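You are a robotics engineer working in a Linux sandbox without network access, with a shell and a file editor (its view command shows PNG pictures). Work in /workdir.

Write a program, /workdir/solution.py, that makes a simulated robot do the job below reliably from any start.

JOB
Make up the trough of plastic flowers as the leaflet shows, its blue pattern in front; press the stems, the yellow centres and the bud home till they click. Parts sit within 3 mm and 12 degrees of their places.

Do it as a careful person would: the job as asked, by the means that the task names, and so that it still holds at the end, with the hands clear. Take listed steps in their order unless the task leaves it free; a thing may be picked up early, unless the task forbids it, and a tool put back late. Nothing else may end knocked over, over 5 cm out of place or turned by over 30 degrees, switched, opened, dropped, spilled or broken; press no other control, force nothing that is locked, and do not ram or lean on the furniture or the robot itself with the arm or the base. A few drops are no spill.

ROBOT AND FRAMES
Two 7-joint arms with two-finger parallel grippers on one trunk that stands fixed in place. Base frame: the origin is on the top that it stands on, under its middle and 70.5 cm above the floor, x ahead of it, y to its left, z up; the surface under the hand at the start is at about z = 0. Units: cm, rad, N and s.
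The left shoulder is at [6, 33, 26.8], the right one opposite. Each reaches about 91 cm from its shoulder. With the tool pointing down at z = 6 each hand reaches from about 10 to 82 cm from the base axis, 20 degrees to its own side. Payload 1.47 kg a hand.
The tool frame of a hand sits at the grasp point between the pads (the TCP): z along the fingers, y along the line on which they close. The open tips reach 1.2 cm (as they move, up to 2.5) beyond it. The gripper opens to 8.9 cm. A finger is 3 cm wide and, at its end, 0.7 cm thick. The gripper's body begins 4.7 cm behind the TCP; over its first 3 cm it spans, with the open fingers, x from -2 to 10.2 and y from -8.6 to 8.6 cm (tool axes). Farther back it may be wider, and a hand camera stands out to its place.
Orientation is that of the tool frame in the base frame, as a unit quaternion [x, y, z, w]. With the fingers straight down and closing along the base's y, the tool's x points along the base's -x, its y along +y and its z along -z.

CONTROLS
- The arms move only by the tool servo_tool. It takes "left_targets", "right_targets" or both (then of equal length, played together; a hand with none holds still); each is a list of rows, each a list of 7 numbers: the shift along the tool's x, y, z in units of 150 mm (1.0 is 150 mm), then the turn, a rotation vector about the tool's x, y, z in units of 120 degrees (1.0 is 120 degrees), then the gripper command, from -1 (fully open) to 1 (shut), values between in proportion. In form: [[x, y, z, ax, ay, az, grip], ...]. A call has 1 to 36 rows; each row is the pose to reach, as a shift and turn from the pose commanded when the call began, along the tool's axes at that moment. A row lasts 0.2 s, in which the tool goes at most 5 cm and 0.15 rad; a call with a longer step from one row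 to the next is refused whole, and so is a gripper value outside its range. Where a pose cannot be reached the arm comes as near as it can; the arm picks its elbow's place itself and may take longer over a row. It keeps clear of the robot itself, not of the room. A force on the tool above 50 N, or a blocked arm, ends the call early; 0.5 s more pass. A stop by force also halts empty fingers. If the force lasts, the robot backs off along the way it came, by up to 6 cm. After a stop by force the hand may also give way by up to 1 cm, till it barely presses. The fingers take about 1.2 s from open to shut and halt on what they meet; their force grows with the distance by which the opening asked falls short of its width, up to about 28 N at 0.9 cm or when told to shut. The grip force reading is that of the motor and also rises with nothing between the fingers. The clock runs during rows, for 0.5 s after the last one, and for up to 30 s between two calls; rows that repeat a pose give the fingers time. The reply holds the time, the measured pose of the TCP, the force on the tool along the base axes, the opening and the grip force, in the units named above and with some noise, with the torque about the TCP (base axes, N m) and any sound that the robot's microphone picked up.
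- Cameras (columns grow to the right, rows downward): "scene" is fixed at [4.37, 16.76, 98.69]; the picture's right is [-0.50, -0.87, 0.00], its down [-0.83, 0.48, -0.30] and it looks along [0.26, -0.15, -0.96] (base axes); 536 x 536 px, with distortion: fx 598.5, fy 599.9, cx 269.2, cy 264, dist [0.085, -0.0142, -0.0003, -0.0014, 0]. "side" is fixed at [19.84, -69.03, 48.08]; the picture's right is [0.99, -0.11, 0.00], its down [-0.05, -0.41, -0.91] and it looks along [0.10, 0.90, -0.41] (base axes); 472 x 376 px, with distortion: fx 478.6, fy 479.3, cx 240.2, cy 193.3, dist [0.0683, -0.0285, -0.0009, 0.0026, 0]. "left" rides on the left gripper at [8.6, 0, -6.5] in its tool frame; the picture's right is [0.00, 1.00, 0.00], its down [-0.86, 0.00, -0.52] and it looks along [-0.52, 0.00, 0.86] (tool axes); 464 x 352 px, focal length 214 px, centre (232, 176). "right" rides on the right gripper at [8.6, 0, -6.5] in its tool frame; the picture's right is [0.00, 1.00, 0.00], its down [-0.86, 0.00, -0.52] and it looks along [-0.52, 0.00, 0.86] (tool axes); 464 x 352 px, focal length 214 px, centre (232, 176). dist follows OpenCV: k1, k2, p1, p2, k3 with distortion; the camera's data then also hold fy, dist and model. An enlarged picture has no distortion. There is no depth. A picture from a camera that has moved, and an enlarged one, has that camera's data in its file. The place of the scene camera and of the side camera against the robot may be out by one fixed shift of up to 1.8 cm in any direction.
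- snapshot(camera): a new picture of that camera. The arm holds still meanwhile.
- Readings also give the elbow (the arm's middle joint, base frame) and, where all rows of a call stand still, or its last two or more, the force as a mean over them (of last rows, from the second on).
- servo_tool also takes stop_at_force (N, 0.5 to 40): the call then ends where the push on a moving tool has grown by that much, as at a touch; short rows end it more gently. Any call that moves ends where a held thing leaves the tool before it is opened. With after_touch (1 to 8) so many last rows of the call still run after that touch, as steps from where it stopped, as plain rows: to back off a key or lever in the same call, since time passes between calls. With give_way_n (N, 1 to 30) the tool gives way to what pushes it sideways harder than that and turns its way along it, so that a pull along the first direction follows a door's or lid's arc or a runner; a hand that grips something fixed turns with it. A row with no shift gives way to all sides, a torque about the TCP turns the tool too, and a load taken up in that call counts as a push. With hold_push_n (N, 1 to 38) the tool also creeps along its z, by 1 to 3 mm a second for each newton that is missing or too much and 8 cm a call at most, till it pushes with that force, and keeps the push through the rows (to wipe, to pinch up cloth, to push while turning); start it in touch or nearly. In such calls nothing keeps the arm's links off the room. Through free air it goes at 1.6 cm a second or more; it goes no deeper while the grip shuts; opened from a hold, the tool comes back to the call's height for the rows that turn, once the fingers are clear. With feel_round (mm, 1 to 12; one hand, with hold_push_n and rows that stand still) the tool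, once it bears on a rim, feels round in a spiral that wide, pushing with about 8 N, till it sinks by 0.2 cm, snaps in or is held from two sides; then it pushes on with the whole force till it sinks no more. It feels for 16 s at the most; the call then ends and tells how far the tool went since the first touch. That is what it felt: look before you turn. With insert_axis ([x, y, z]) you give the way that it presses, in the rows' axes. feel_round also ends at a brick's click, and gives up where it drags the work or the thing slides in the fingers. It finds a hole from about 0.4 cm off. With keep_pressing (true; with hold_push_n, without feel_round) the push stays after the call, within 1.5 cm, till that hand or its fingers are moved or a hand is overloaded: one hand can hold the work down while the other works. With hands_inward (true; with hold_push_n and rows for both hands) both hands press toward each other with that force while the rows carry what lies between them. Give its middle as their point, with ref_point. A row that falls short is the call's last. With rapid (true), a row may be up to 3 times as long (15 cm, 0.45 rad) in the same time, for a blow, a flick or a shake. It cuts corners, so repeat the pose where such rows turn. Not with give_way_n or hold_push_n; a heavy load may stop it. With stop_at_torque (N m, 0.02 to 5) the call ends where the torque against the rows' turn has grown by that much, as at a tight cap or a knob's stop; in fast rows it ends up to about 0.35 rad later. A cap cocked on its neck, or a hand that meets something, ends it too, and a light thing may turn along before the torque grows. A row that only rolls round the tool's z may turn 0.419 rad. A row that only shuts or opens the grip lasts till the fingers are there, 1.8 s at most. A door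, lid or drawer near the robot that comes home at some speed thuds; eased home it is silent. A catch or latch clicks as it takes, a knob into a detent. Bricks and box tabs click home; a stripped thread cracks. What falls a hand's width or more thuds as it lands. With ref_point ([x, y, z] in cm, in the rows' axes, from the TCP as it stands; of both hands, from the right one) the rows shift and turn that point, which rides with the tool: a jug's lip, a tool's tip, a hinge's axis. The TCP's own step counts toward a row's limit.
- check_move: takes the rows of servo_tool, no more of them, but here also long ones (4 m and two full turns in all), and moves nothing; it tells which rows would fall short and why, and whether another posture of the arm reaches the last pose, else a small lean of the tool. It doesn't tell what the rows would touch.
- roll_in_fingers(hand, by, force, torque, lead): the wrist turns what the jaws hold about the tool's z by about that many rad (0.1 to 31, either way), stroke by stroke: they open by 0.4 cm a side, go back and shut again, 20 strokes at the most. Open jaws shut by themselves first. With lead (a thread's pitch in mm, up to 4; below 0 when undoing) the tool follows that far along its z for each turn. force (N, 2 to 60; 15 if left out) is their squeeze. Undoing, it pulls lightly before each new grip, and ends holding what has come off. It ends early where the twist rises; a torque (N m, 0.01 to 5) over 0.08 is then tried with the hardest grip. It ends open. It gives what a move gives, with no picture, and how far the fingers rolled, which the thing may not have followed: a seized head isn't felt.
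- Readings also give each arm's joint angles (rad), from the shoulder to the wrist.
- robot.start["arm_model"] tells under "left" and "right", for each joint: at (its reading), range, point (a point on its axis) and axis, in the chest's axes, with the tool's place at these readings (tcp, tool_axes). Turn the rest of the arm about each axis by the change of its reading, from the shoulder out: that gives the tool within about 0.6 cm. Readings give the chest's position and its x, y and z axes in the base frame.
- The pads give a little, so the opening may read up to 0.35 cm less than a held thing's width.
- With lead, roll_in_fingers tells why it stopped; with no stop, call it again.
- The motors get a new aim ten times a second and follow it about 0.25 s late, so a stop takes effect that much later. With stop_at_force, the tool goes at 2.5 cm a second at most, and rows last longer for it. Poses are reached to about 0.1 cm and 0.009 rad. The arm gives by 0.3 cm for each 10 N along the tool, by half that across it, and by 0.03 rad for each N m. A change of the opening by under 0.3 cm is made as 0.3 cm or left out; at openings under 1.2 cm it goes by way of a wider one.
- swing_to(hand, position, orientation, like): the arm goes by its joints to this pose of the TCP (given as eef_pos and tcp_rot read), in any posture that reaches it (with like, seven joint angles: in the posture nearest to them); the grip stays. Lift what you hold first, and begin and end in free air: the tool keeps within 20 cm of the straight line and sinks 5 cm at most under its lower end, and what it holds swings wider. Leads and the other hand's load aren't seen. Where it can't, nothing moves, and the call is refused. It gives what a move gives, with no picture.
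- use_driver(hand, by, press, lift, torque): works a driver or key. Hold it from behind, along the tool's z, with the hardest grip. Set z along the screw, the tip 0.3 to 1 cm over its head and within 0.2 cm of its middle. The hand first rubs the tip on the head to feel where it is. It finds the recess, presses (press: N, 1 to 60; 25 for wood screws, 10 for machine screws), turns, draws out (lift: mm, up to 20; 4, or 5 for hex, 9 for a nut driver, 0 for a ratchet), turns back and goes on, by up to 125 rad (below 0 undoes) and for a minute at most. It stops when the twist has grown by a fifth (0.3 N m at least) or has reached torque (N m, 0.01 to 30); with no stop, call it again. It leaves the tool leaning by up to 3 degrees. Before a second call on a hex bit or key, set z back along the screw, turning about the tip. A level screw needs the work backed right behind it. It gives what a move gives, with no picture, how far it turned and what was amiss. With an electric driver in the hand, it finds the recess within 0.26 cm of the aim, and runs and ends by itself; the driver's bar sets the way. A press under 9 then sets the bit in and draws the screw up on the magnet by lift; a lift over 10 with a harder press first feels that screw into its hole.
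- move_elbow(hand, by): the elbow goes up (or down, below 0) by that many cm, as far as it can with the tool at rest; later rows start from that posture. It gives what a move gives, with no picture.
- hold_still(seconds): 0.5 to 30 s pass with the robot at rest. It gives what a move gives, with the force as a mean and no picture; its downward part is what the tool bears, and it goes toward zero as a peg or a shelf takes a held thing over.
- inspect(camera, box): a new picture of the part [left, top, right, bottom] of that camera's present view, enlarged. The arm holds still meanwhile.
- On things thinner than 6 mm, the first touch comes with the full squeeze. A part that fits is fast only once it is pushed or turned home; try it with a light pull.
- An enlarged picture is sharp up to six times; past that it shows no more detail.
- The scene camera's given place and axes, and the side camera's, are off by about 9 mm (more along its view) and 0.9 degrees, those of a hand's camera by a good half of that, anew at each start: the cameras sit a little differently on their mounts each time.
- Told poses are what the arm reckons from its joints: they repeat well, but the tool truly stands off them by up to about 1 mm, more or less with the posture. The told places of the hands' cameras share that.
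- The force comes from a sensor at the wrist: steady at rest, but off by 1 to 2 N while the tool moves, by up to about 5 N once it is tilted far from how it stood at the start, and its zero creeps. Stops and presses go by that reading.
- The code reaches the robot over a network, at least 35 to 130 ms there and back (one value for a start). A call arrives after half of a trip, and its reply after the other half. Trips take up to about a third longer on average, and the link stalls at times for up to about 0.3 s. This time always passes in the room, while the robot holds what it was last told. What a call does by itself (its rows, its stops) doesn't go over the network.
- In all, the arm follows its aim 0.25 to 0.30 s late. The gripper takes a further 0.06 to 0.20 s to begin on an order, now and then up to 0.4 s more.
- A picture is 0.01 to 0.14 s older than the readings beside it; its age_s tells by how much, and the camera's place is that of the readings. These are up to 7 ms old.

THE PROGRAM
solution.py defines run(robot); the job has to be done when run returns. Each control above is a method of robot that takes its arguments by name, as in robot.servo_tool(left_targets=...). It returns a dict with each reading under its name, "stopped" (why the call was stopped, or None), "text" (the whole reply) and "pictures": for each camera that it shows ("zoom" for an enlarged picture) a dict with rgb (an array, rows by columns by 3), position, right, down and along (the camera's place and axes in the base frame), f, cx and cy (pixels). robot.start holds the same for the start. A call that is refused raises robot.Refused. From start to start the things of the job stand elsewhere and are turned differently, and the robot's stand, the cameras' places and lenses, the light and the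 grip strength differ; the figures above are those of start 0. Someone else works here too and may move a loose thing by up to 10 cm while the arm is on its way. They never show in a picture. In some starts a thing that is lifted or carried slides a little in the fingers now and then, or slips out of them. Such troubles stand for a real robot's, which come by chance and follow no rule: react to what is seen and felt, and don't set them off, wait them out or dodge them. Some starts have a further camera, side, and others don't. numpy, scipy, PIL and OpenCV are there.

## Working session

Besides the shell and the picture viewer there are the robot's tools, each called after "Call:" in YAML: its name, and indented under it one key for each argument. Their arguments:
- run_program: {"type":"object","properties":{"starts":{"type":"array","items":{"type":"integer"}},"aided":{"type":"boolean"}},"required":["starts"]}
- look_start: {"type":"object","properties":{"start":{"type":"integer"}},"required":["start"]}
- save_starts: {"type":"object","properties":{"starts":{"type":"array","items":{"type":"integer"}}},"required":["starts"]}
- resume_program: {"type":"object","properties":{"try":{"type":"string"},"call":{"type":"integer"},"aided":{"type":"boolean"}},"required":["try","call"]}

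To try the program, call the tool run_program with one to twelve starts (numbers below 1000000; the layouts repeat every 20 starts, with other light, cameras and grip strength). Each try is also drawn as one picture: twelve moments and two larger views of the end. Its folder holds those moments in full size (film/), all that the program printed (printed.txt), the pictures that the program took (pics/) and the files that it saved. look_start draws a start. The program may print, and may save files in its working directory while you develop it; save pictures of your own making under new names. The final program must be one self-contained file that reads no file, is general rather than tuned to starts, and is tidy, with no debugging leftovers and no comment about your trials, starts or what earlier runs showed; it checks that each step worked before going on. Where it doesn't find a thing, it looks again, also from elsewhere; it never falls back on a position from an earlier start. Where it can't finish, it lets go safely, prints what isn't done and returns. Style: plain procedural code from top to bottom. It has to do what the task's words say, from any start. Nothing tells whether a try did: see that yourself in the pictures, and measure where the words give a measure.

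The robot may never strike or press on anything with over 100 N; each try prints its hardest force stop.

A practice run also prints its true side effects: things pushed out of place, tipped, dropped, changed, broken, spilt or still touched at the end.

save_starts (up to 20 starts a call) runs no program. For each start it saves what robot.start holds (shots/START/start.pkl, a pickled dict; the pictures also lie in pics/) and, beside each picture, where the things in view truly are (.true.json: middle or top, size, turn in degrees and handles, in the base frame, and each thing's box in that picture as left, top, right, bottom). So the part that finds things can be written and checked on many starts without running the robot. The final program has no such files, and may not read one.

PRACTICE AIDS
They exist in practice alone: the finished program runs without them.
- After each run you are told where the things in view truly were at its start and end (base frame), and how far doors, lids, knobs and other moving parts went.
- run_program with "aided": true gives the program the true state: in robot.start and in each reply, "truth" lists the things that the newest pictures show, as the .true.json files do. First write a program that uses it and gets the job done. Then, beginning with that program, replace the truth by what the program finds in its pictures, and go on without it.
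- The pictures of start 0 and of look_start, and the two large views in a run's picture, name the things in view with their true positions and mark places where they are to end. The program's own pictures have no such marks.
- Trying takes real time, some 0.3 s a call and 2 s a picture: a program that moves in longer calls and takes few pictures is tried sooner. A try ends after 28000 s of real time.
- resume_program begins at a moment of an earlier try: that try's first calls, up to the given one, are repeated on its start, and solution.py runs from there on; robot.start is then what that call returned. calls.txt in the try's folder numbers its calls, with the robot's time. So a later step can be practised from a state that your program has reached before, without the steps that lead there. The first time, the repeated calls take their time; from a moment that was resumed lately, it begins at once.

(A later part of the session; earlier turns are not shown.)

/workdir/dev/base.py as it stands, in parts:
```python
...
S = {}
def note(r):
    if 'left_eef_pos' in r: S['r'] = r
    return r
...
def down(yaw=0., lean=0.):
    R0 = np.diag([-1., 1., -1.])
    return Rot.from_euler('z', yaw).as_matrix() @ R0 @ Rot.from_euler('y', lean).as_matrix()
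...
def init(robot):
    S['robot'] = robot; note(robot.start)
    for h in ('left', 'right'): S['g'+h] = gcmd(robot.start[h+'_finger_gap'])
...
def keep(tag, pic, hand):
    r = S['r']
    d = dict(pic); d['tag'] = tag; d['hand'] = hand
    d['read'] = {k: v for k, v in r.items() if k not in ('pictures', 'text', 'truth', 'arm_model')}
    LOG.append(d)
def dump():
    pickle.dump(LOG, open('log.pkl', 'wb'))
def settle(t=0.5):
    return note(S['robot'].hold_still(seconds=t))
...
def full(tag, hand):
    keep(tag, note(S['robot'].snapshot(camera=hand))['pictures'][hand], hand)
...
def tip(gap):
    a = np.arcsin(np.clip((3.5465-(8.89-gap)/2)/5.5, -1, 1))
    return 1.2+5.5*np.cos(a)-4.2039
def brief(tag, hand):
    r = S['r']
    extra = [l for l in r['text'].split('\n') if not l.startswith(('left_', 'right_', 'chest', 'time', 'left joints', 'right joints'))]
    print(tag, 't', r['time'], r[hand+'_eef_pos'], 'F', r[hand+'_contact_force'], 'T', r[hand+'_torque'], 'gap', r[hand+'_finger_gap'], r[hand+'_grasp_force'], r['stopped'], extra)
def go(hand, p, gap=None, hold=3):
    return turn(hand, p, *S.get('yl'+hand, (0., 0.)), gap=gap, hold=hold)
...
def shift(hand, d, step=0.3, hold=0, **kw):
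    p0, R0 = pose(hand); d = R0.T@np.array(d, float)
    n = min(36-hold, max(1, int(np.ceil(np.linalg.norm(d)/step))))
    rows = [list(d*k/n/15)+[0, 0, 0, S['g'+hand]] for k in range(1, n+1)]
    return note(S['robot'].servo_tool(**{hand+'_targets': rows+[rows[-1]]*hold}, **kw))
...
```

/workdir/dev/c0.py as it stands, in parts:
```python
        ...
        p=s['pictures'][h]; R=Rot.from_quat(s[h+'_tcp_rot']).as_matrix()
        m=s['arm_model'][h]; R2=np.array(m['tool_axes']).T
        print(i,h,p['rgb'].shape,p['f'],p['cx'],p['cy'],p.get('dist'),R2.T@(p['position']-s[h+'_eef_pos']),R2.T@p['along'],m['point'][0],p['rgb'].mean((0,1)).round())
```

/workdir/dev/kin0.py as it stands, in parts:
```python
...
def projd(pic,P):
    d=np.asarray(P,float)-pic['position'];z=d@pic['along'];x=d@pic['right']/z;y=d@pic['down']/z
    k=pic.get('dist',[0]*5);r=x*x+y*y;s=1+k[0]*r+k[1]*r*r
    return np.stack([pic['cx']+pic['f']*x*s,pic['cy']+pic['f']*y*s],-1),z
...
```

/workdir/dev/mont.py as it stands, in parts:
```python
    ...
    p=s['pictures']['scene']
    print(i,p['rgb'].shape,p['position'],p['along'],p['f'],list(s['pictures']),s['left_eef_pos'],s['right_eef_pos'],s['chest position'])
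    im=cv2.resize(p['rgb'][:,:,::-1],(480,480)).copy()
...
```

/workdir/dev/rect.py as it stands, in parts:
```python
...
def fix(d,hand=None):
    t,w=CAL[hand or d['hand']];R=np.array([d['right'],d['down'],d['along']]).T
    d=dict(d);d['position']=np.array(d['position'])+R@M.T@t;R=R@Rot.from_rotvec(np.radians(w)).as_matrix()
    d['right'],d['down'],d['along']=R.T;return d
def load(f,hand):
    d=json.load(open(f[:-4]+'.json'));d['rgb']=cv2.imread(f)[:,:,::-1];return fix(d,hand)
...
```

View /workdir/dev/v.png

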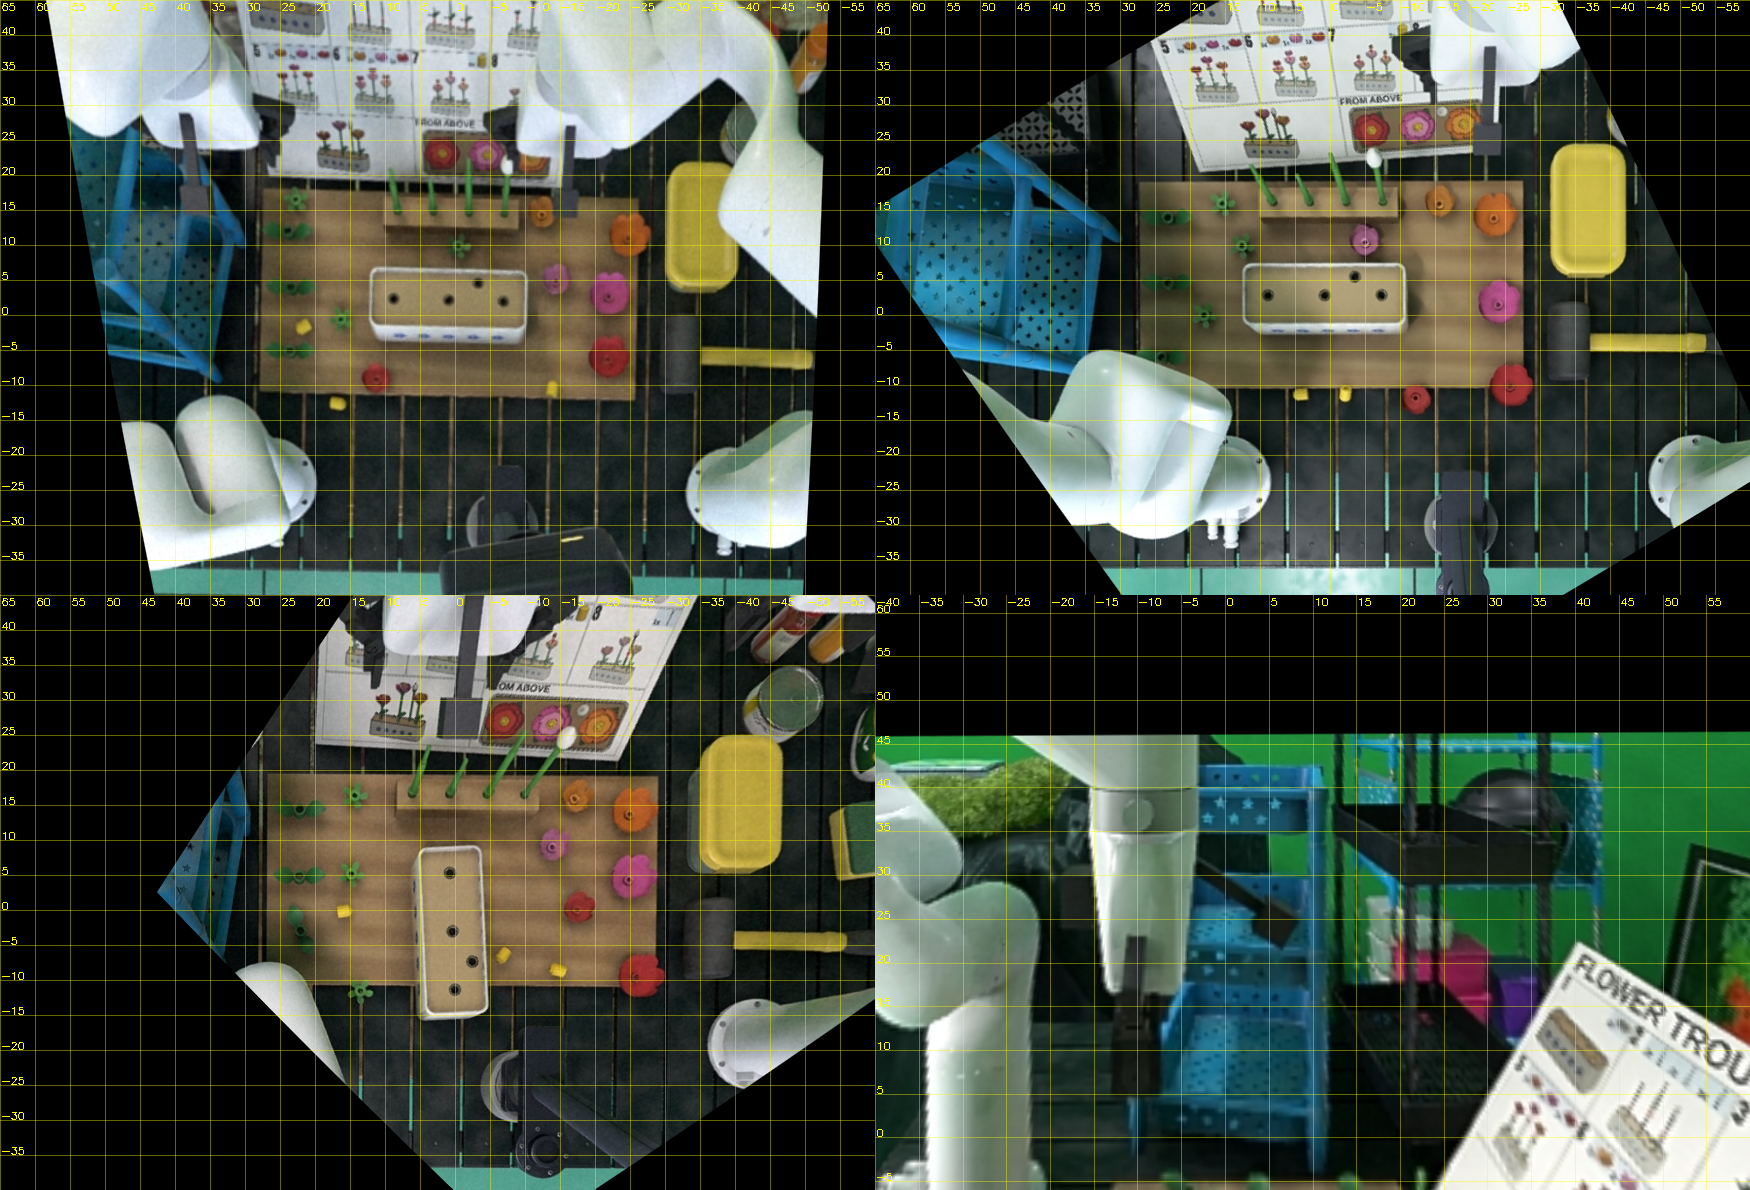

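```bash
cd /workdir; cat > dev/kin1.py <<'E'
def rz(a):
    a = np.asarray(a, float); c, s, o = np.cos(a), np.sin(a), np.zeros(a.shape)
    return np.stack([c, -s, o, s, c, o, o, o, o+1], -1).reshape(a.shape+(3, 3))
def ry(a):
    a = np.asarray(a, float); c, s, o = np.cos(a), np.sin(a), np.zeros(a.shape)
    return np.stack([c, o, s, o, o+1, o, -s, o, c], -1).reshape(a.shape+(3, 3))
UPPER, FORE, WRIST = np.array([5.25, 0, 29.3]), np.array([-7.75, 0, 34.25]), np.array([-7.6, 0, 24.68])
ARM = {}
def read_arms(start):
    for hand in ('left', 'right'):
        m = start['arm_model'][hand]
        R = np.eye(3); sign = []
        for axis, at, k in zip(m['axis'], m['at'], (2, 1, 2, 1, 2, 1, 2)):
            sign.append(np.sign((R@axis)[k]))
            R = R@Rot.from_rotvec(-at*np.array(axis)/np.linalg.norm(axis)).as_matrix()
        tool = R@np.array(m['tool_axes']).T
        ARM[hand] = dict(sign=np.array(sign), base=np.array(m['point'][0])+start['chest position'], range=np.array(m['range']), roll=np.arctan2(tool[1, 0], tool[0, 0]))
def links(hand, q):
    arm = ARM[hand]; t = np.atleast_2d(q)*arm['sign']
    R1 = rz(t[:, 0]); R2 = R1@ry(t[:, 1]); R3 = R2@rz(t[:, 2]); R4 = R3@ry(t[:, 3]); R5 = R4@rz(t[:, 4]); R6 = R5@ry(t[:, 5])
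    s = np.tile(arm['base'], (len(t), 1)); e = s+R3@UPPER; w = e+R4@FORE
    return [(s, R1), (s, R2), (e, R3), (e, R4), (w, R5), (w, R6), (w+R6@WRIST, R6@rz(t[:, 6]+arm['roll']))]
def postures(hand, p, R, n=180):
    arm = ARM[hand]
    t7 = np.linspace(-3.0, 3.0, n)
    R6 = R@rz(-t7-arm['roll'])
    d = p-R6@WRIST-arm['base']; dist = np.linalg.norm(d, axis=1)
    la, lb = np.linalg.norm(UPPER), np.linalg.norm(FORE)
    c = (dist**2-la**2-lb**2)/(2*la*lb)
    t4 = np.arctan2(UPPER[0], UPPER[2])-np.arctan2(FORE[0], FORE[2])+np.arccos(np.clip(c, -1, 1))
    v = UPPER+ry(t4)@FORE; gv = np.arctan2(v[:, 0], v[:, 2])
    B = rz(np.arctan2(d[:, 1], d[:, 0]))@ry(np.arccos(d[:, 2]/dist))
    y = np.einsum('nji,nj->ni', B, R6[:, :, 1])
    k = -np.cos(t4-gv)*y[:, 2]/(np.sin(t4-gv)*np.hypot(y[:, 0], y[:, 1])+1e-12)
    out = []
    for side in (1, -1):
        psi = np.arctan2(y[:, 1], y[:, 0])+side*np.arccos(np.clip(k, -1, 1))
        R3 = B@rz(psi)@ry(-gv)
        Q = np.swapaxes(R3@ry(t4), 1, 2)@R6
        t5, t6 = np.arctan2(-Q[:, 0, 1], Q[:, 1, 1]), np.arctan2(-Q[:, 2, 0], Q[:, 2, 2])
        for b in (1, -1):
            t = np.stack([np.arctan2(b*R3[:, 1, 2], b*R3[:, 0, 2]), b*np.arccos(np.clip(R3[:, 2, 2], -1, 1)), np.arctan2(b*R3[:, 2, 1], -b*R3[:, 2, 0]), t4, t5, t6, t7], 1)
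            q = t*arm['sign']
            out.append(q[(abs(c) < 0.995) & (abs(k) < 1) & (q > arm['range'][:, 0]+0.06).all(1) & (q < arm['range'][:, 1]-0.06).all(1)])
    return np.concatenate(out)
E
cat > dev/t5.py <<'E'
def swing(hand,p,yaw,lean=0,q3=0.,q5=None):
    R=down(np.radians(yaw),np.radians(lean)); Q=postures(hand,np.array(p,float),R,720)
    q=Q[np.argmin((Q[:,2]-q3)**2+0.1*Q[:,4]**2)]
    t0=S['r']['time']; t=time.time()
    r=note(S['robot'].swing_to(hand=hand,position=list(map(float,p)),orientation=list(Rot.from_matrix(R).as_quat()),like=list(q)))
    S['yl'+hand]=(yaw,lean)
    print('swing',hand,p,yaw,lean,'q',q.round(2),'dq',(r[hand+'_joint angles']-q).round(3),'dp',(r[hand+'_eef_pos']-np.array(p)).round(2),'t',round(r['time']-t0,1),round(time.time()-t,1),r['stopped'])
    return r
def run(robot):
    init(robot); read_arms(robot.start); L='left'; Rr='right'
    np.set_printoptions(suppress=True,linewidth=200)
    r=swing(Rr,[30,-28,45],-90,95); print(r['text'])
    for p,yaw,q3 in (([34,10,36],180,0),([30,14,30],180,0.6),([30,14,30],180,-0.6),([45,15,40],90,0),([22,24,20],180,0),([22,24,20],180,-0.5)):
        swing(L,p,yaw,0,q3)
        full('arm',Rr); keep('arm',robot.snapshot(camera='scene')['pictures']['scene'],L); keep('arm',robot.snapshot(camera='side')['pictures']['side'],L)
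        r=settle(); print('  held',r['left_joint angles'],r['left_eef_pos'],r['left_elbow'])
        r=shift(L,[0,0,-8],step=2); print('  down',r['left_joint angles'],r['left_elbow'],r['stopped'])
        r=shift(L,[0,0,0],hold=10); print('  stay',r['left_joint angles'],r['left_elbow'])
        r=shift(L,[0,0,8],step=2); print('  up  ',r['left_joint angles'],r['left_elbow'])
    swing(L,[22,24,12],180,0,0)
    for gap in (0,4):
        go(L,[22,24,5],gap=gap,hold=8); shift(L,[0,0,-3],step=0.1,stop_at_force=3); brief(f'touch {tip(gap):.2f}',L); settle(); brief('',L)
        go(L,[22,24,6])
    go(L,[22,24,20])
    swing(L,[35,20,45],-90,95) if False else None
    swing(L,[32,20,48],90,100)
    for p,yaw in (([34,-15,36],-180),([40,-25,30],-90)):
        swing(Rr,p,yaw); full('arm',L)
    dump()
E
cat dev/base.py dev/kin1.py dev/t5.py > solution.py; python3 - <<'E'
exec(open('solution.py').read())
s=pickle.load(open('shots/0/start.pkl','rb'));read_arms(s);print(ARM)
for h in('left','right'):
    p,R=links(h,s[h+'_joint angles'])[-1];print(p,R.round(3),s[h+'_eef_pos'])
    t=time.time();Q=postures(h,p[0],R[0]);print(time.time()-t,len(Q),abs(links(h,Q)[-1][0]-p).max(),abs(links(h,Q)[-1][1]-R).max())
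E
```

```text
{'left': {'sign': array([-1.,  1., -1.,  1., -1.,  1., -1.]), 'base': array([ 6.01, 32.99, 26.8 ]), 'range': array([[-3.05433,  3.05433],
       [-2.02458,  2.05949],
       [-3.05433,  3.05433],
       [-0.05236,  3.15905],
       [-3.05433,  3.05433],
       [-1.65806,  3.10669],
       [-3.05433,  3.05433]]), 'roll': np.float64(3.141342110439647)}, 'right': {'sign': array([1., 1., 1., 1., 1., 1., 1.]), 'base': array([  6.01, -33.01,  26.8 ]), 'range': array([[-3.05433,  3.05433],
       [-2.02458,  2.05949],
       [-3.05433,  3.05433],
       [-0.05236,  3.15905],
       [-3.05433,  3.05433],
       [-1.65806,  3.10669],
       [-3.05433,  3.05433]]), 'roll': np.float64(3.1414801206444243)}}
[[36.96038491 13.01666306 35.63107417]] [[[-1.    -0.     0.002]
  [-0.     1.    -0.001]
  [-0.002 -0.001 -1.   ]]] [36.95, 13.03, 35.59]
0.0006380081176757812 188 2.0101253994653234e-11 8.423769494447786e-13
[[ 37.38203549 -11.83356222  36.05112632]] [[[-1.     0.002  0.001]
  [ 0.002  1.     0.001]
  [-0.001  0.001 -1.   ]]] [37.35, -11.81, 36.06]
0.00049591064453125 171 2.135891463694861e-11 8.961091417514222e-13
```

Call:
run_program:
  starts: [0]

```text
start 0: the program ran to its end; ended at 102 s after 64 calls; force stops 0; side effects: blue tray1 was pushed out of place; blue tray3 is still touched; blue cap1 is still touched; picture: runs/010_start0/film.png
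truly, at the start (base frame, cm): white flower trough middle [30.5, 8.0, 4.2], turned -90.0 degrees; leaf pair middle [26.8, 32.0, 1.7], turned -34.0 degrees; green calyx middle [17.7, 18.4, 0.6], turned -109.0 degrees; large red petal cup middle [19.7, -15.1, 2.0], turned 63.0 degrees; small red petal cup middle [17.5, -5.8, 1.1], turned -162.0 degrees; leaf pair middle [33.5, 30.5, 1.7], turned -90.0 degrees; green calyx middle [38.6, 14.6, 1.4], turned 44.0 degrees; large pink petal cup middle [33.5, -14.8, 2.0], turned -90.0 degrees; small pink petal cup middle [36.1, -8.1, 1.8], turned -5.0 degrees; leaf pair middle [42.5, 30.5, 1.7], turned -90.0 degrees; green calyx middle [44.1, 20.6, 1.4], turned -63.0 degrees; large orange petal cup middle [43.4, -17.5, 2.0], turned 9.0 degrees; small orange petal cup middle [44.3, -4.6, 1.8], turned 23.0 degrees; short green stem middle [44.0, 10.5, 6.7], turned 0.0 degrees; yellow flower centre middle [16.3, 27.9, 0.8], turned -163.0 degrees; long green stem middle [44.0, 5.5, 9.7], turned 0.0 degrees
truly, at the end (base frame, cm): white flower trough middle [30.5, 8.0, 4.2], turned -90.0 degrees; leaf pair middle [26.8, 32.0, 1.7], turned -34.0 degrees; green calyx middle [17.7, 18.4, 0.6], turned -109.0 degrees; large red petal cup middle [19.7, -15.1, 2.0], turned 63.0 degrees; small red petal cup middle [17.4, -5.8, 1.1], turned -162.0 degrees; leaf pair middle [33.5, 30.5, 1.7], turned -90.0 degrees; green calyx middle [38.6, 14.6, 1.4], turned 44.0 degrees; large pink petal cup middle [33.5, -14.8, 2.0], turned -90.0 degrees; small pink petal cup middle [36.1, -8.1, 1.8], turned -5.0 degrees; leaf pair middle [42.5, 30.5, 1.7], turned -90.0 degrees; green calyx middle [44.1, 20.6, 1.4], turned -63.0 degrees; large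 orange petal cup middle [43.4, -17.5, 2.0], turned 9.0 degrees; small orange petal cup middle [44.3, -4.6, 1.8], turned 23.0 degrees; short green stem middle [44.0, 10.5, 6.7], turned 0.0 degrees; yellow flower centre middle [16.3, 27.9, 0.8], turned -163.0 degrees; long green stem middle [44.0, 5.5, 9.7], turned 0.0 degrees
18  0.038] dp [0.05 0.   0.01] t 1.7 1.5 None
  held [1.152, -1.281, -0.48, 2.878, -0.463, 1.515, 1.033] [22.03, 24.0, 20.01] [-2.69, 58.41, 39.6]
  down [1.131, -1.279, -0.487, 2.906, -0.496, 1.471, 1.026] [-3.2, 58.19, 39.71] stopped in row 3 (left hand): the arm was blocked (forearm on something outside); the commanded pose is now the measured one
  stay [1.131, -1.281, -0.487, 2.906, -0.496, 1.471, 1.028] [-3.19, 58.21, 39.59]
  up   [1.196, -1.222, -0.377, 2.676, -0.38, 1.642, 1.028] [-1.69, 57.8, 41.38]
swing left [22, 24, 12] 180 0 q [ 0.14 -1.15  0.46  3.1   0.46  1.18  0.16] dq [ 0.005  0.008 -0.003 -0.001 -0.006 -0.004  0.006] dp [ 0.01  0.01 -0.02] t 2.1 1.8 None
touch 2.42 t 75.8 [22.03, 23.99, 3.26] F [-0.2, -0.3, 0.2] T [0.04, -0.03, 0.01] gap 0.0 22.4 stopped in row 20 (left hand): the force on the tool changed by as much as was asked; the commanded pose now lies on the row's line, as far along as the tool got ['hardest press of base, trunk or arm so far: 48 N', 'stops so far: 1', "stopped in row 20 (left hand): the force on the tool changed by as much as was asked; the commanded pose now lies on the row's line, as far along as the tool got"]
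 t 76.9 [22.02, 23.99, 3.26] F [-0.3, -0.3, 0.2] T [0.05, -0.04, 0.01] gap 0.0 23.3 None ['hardest press of base, trunk or arm so far: 48 N', 'stops so far: 1']
touch 2.38 t 85.7 [21.98, 24.05, 3.25] F [-0.7, -0.2, 1.0] T [0.06, -0.08, 0.01] gap 4.0 0.0 stopped in row 21 (left hand): the force on the tool changed by as much as was asked; the commanded pose now lies on the row's line, as far along as the tool got ['hardest press of base, trunk or arm so far: 48 N', 'stops so far: 1', "stopped in row 21 (left hand): the force on the tool changed by as much as was asked; the commanded pose now lies on the row's line, as far along as the tool got"]
 t 86.9 [21.99, 24.04, 3.25] F [-0.7, -0.2, 0.9] T [0.05, -0.07, 0.01] gap 4.0 0.2 None ['hardest press of base, trunk or arm so far: 48 N', 'stops so far: 1']
swing left [32, 20, 48] 90 100 q [-0.46 -0.59 -0.07  2.6   1.48  2.1  -1.97] dq [ 0.043  0.    -0.03  -0.008 -0.006 -0.019 -0.003] dp [ 0.05 -0.01  0.27] t 4.4 8.5 None
swing right [34, -15, 36] -180 0 q [ 0.57 -0.48  0.    2.12  0.    1.51  0.57] dq [-0.023  0.001  0.016 -0.001  0.007  0.    -0.015] dp [ 0.   -0.04  0.01] t 3.9 12.1 None
swing right [40, -25, 30] -90 0 q [ 0.23 -0.44  0.    2.26  0.    1.32 -1.34] dq [ 0.015  0.002 -0.012 -0.002 -0.005  0.002  0.002] dp [ 0.01 -0.02 -0.03] t 3.2 9.5 None
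```

```bash
cd /workdir; d=$(ls -d runs/* | tail -1); echo $d; cat $d/printed.txt
```

```text
runs/010_start0
swing right [30, -28, 45] -90 95 q [-0.85 -0.43  0.    2.47  1.2   2.35 -2.16] dq [ 0.062 -0.    -0.05   0.002 -0.006 -0.021  0.012] dp [-0.04  0.03 -0.02] t 2.9 2.8 None
time: 2.9
left_eef_pos: [36.94, 13.02, 35.59]
left_tcp_rot: [0.0, 1.0, 0.0, 0.001]
left_contact_force: [-0.1, 0.0, 0.0]
left_torque: [0.0, -0.02, 0.0]
left_finger_gap: 8.87
left_grasp_force: 0.1
left_joint angles: [1.065, -0.405, -0.386, 2.037, -0.15, 1.482, -2.421]
left_elbow: [4.29, 40.11, 55.71]
right_eef_pos: [29.96, -27.97, 44.98]
right_tcp_rot: [-0.478, -0.478, -0.52, 0.523]
right_contact_force: [-0.3, -0.1, -0.2]
right_torque: [0.04, 0.01, -0.03]
right_finger_gap: 8.87
right_grasp_force: 0.1
right_joint angles: [-0.785, -0.429, -0.049, 2.471, 1.19, 2.332, -2.145]
right_elbow: [0.59, -27.92, 55.59]
chest position: [0.01, -0.01, 26.8]
chest axes: [[1.0, 0.0, 0.0], [0.0, 1.0, 0.0], [0.0, 0.0, 1.0]]
swing left [34, 10, 36] 180 0 q [ 0.69 -0.39 -0.    2.04 -0.    1.48  0.69] dq [-0.023  0.     0.019  0.001  0.006 -0.002 -0.009] dp [ 0.03  0.   -0.04] t 4.3 3.6 None
  held [0.667, -0.386, 0.016, 2.044, 0.005, 1.482, 0.677] [34.03, 9.99, 35.97] [1.11, 36.81, 55.89]
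  down [0.656, -0.393, 0.026, 2.278, 0.01, 1.257, 0.674] [0.89, 36.81, 55.91] None
  stay [0.658, -0.393, 0.026, 2.278, 0.01, 1.257, 0.674] [0.89, 36.81, 55.91]
  up   [0.646, -0.389, 0.033, 2.046, 0.012, 1.484, 0.672] [0.9, 36.59, 55.87]
swing left [30, 14, 30] 180 0 q [-0.12 -0.74  0.57  2.35  0.38  1.46  0.27] dq [-0.023 -0.011  0.016  0.002  0.013  0.005 -0.014] dp [-0.02 -0.01 -0.08] t 1.8 1.6 None
  held [-0.145, -0.754, 0.583, 2.351, 0.389, 1.463, 0.258] [30.03, 13.98, 29.98] [-10.29, 27.71, 51.21]
  down [-0.115, -0.733, 0.665, 2.555, 0.452, 1.237, 0.251] [-10.1, 27.89, 51.29] None
  stay [-0.115, -0.735, 0.663, 2.557, 0.452, 1.236, 0.251] [-10.1, 27.89, 51.29]
  up   [-0.138, -0.752, 0.576, 2.353, 0.384, 1.463, 0.262] [-10.3, 27.9, 51.21]
swing left [30, 14, 30] 180 0 q [ 1.46 -0.74 -0.57  2.35 -0.37  1.46  1.06] dq [-0.082  0.032  0.053  0.004  0.045 -0.021 -0.046] dp [-0.04 -0.01 -0.02] t 2.6 2.5 None
  held [1.374, -0.71, -0.511, 2.356, -0.326, 1.436, 1.018] [29.95, 14.0, 30.01] [5.38, 48.81, 52.0]
  down [1.347, -0.682, -0.583, 2.562, -0.38, 1.203, 1.019] [5.51, 48.3, 52.31] None
  stay [1.347, -0.684, -0.581, 2.562, -0.38, 1.203, 1.021] [5.5, 48.42, 52.32]
  up   [1.363, -0.705, -0.504, 2.356, -0.321, 1.433, 1.011] [5.31, 48.7, 52.1]
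swing left [45, 15, 40] 90 0 q [ 0.43 -0.14  0.    1.7   0.    1.58 -1.14] dq [ 0.013  0.004 -0.01  -0.004 -0.005  0.005  0.001] dp [ 0.04  0.04 -0.01] t 3.3 3.1 None
  held [0.442, -0.134, -0.007, 1.695, -0.005, 1.585, -1.136] [45.02, 15.04, 40.0] [7.21, 32.49, 56.51]
  down [0.438, -0.166, -0.002, 1.953, -0.005, 1.356, -1.134] [6.3, 32.91, 56.58] None
  stay [0.438, -0.166, -0.002, 1.955, -0.005, 1.356, -1.134] [6.3, 32.91, 56.58]
  up   [0.435, -0.136, 0.0, 1.695, -0.003, 1.585, -1.136] [7.09, 32.5, 56.51]
swing left [22, 24, 20] 180 0 q [ 0.51 -1.14 -0.    2.91 -0.    1.37  0.51] dq [-0.02  -0.005  0.015  0.004  0.015 -0.    -0.014] dp [-0.05  0.04 -0.07] t 2.7 2.6 None
  held [0.494, -1.14, 0.014, 2.909, 0.014, 1.37, 0.497] [21.98, 24.03, 19.98] [-15.49, 44.5, 43.82]
  down [0.492, -1.077, 0.024, 3.119, 0.024, 1.098, 0.492] [-14.61, 43.91, 45.29] None
  stay [0.492, -1.079, 0.024, 3.119, 0.024, 1.1, 0.492] [-14.61, 43.91, 45.29]
  up   [0.482, -1.141, 0.024, 2.908, 0.023, 1.372, 0.489] [-15.7, 44.21, 43.78]
swing left [22, 24, 20] 180 0 q [ 1.11 -1.26 -0.46  2.88 -0.43  1.5   1.  ] dq [ 0.043 -0.019 -0.026 -0.004 -0.03   0.018  0.038] dp [0.05 0.   0.01] t 1.7 1.5 None
  held [1.152, -1.281, -0.48, 2.878, -0.463, 1.515, 1.033] [22.03, 24.0, 20.01] [-2.69, 58.41, 39.6]
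  down [1.131, -1.279, -0.487, 2.906, -0.496, 1.471, 1.026] [-3.2, 58.19, 39.71] stopped in row 3 (left hand): the arm was blocked (forearm on something outside); the commanded pose is now the measured one
  stay [1.131, -1.281, -0.487, 2.906, -0.496, 1.471, 1.028] [-3.19, 58.21, 39.59]
  up   [1.196, -1.222, -0.377, 2.676, -0.38, 1.642, 1.028] [-1.69, 57.8, 41.38]
swing left [22, 24, 12] 180 0 q [ 0.14 -1.15  0.46  3.1   0.46  1.18  0.16] dq [ 0.005  0.008 -0.003 -0.001 -0.006 -0.004  0.006] dp [ 0.01  0.01 -0.02] t 2.1 1.8 None
touch 2.42 t 75.8 [22.03, 23.99, 3.26] F [-0.2, -0.3, 0.2] T [0.04, -0.03, 0.01] gap 0.0 22.4 stopped in row 20 (left hand): the force on the tool changed by as much as was asked; the commanded pose now lies on the row's line, as far along as the tool got ['hardest press of base, trunk or arm so far: 48 N', 'stops so far: 1', "stopped in row 20 (left hand): the force on the tool changed by as much as was asked; the commanded pose now lies on the row's line, as far along as the tool got"]
 t 76.9 [22.02, 23.99, 3.26] F [-0.3, -0.3, 0.2] T [0.05, -0.04, 0.01] gap 0.0 23.3 None ['hardest press of base, trunk or arm so far: 48 N', 'stops so far: 1']
touch 2.38 t 85.7 [21.98, 24.05, 3.25] F [-0.7, -0.2, 1.0] T [0.06, -0.08, 0.01] gap 4.0 0.0 stopped in row 21 (left hand): the force on the tool changed by as much as was asked; the commanded pose now lies on the row's line, as far along as the tool got ['hardest press of base, trunk or arm so far: 48 N', 'stops so far: 1', "stopped in row 21 (left hand): the force on the tool changed by as much as was asked; the commanded pose now lies on the row's line, as far along as the tool got"]
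 t 86.9 [21.99, 24.04, 3.25] F [-0.7, -0.2, 0.9] T [0.05, -0.07, 0.01] gap 4.0 0.2 None ['hardest press of base, trunk or arm so far: 48 N', 'stops so far: 1']
swing left [32, 20, 48] 90 100 q [-0.46 -0.59 -0.07  2.6   1.48  2.1  -1.97] dq [ 0.043  0.    -0.03  -0.008 -0.006 -0.019 -0.003] dp [ 0.05 -0.01  0.27] t 4.4 8.5 None
swing right [34, -15, 36] -180 0 q [ 0.57 -0.48  0.    2.12  0.    1.51  0.57] dq [-0.023  0.001  0.016 -0.001  0.007  0.    -0.015] dp [ 0.   -0.04  0.01] t 3.9 12.1 None
swing right [40, -25, 30] -90 0 q [ 0.23 -0.44  0.    2.26  0.    1.32 -1.34] dq [ 0.015  0.002 -0.012 -0.002 -0.005  0.002  0.002] dp [ 0.01 -0.02 -0.03] t 3.2 9.5 None
```

```bash
cd /workdir; cat > dev/hull.py <<'E'
import sys;sys.path.insert(0,'dev')
exec(open('dev/base.py').read());exec(open('dev/kin1.py').read())
from rect import fix,projd
s=pickle.load(open('shots/0/start.pkl','rb'));read_arms(s)
def rod(k,pts,r):
    out=[]
    for a,b in zip(pts[:-1],pts[1:]):
        a,b=np.array(a,float),np.array(b,float);n=int(np.ceil(np.linalg.norm(b-a)/(0.8*r)))
        out+=[(k,a+(b-a)*i/n,r) for i in range(n+1)]
    return out
H=rod(0,[(0,0,-22),(0,0,0)],5)+rod(1,[(0,0,0),(0,-9,0),(0,-9,9),(0,0,13),(0,0,20)],5)+rod(2,[(-5.25,0,-9),(-3,7,-4),(0,8,0)],5)+rod(3,[(0,0,0),(-7.75,0,5),(-7.75,0,16)],5)+rod(4,[(0,0,-18),(0,-8,-9),(0,-8,0)],4)+rod(5,[(0,-2,0),(-7.6,0,0),(-7.6,0,12)],4.5)
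L=pickle.load(open('runs/010_start0/log.pkl','rb'))
ims=[]
for i in (0,1,4,7,9,10,12,15,18,19):
    d=L[i]
    if d['f']<250: d=fix(d)
    k=1.35 if d['f']<250 else 1.15
    im=cv2.resize(d['rgb'][:,:,::-1],None,fx=k,fy=k).copy()
    for h in('left','right'):
        F=links(h,d['read'][h+'_joint angles'])
        for j,c,r in H:
            u,z=projd(d,F[j][0][0]+F[j][1][0]@c)
            if z>12 and abs(u).max()<900: cv2.circle(im,tuple(int(v) for v in u*k),int(r*d['f']/z*k),[(0,0,0),(0,0,255),(255,0,0),(0,160,0),(255,0,255),(0,128,255)][j],1)
    ims.append(np.pad(im,((0,620-im.shape[0]),(0,630-im.shape[1]),(0,0))))
cv2.imwrite('dev/v.png',np.vstack([np.hstack(ims[j:j+3]) for j in(0,3,7)]))
E
python3 dev/hull.py
```

```text
(no output)
```

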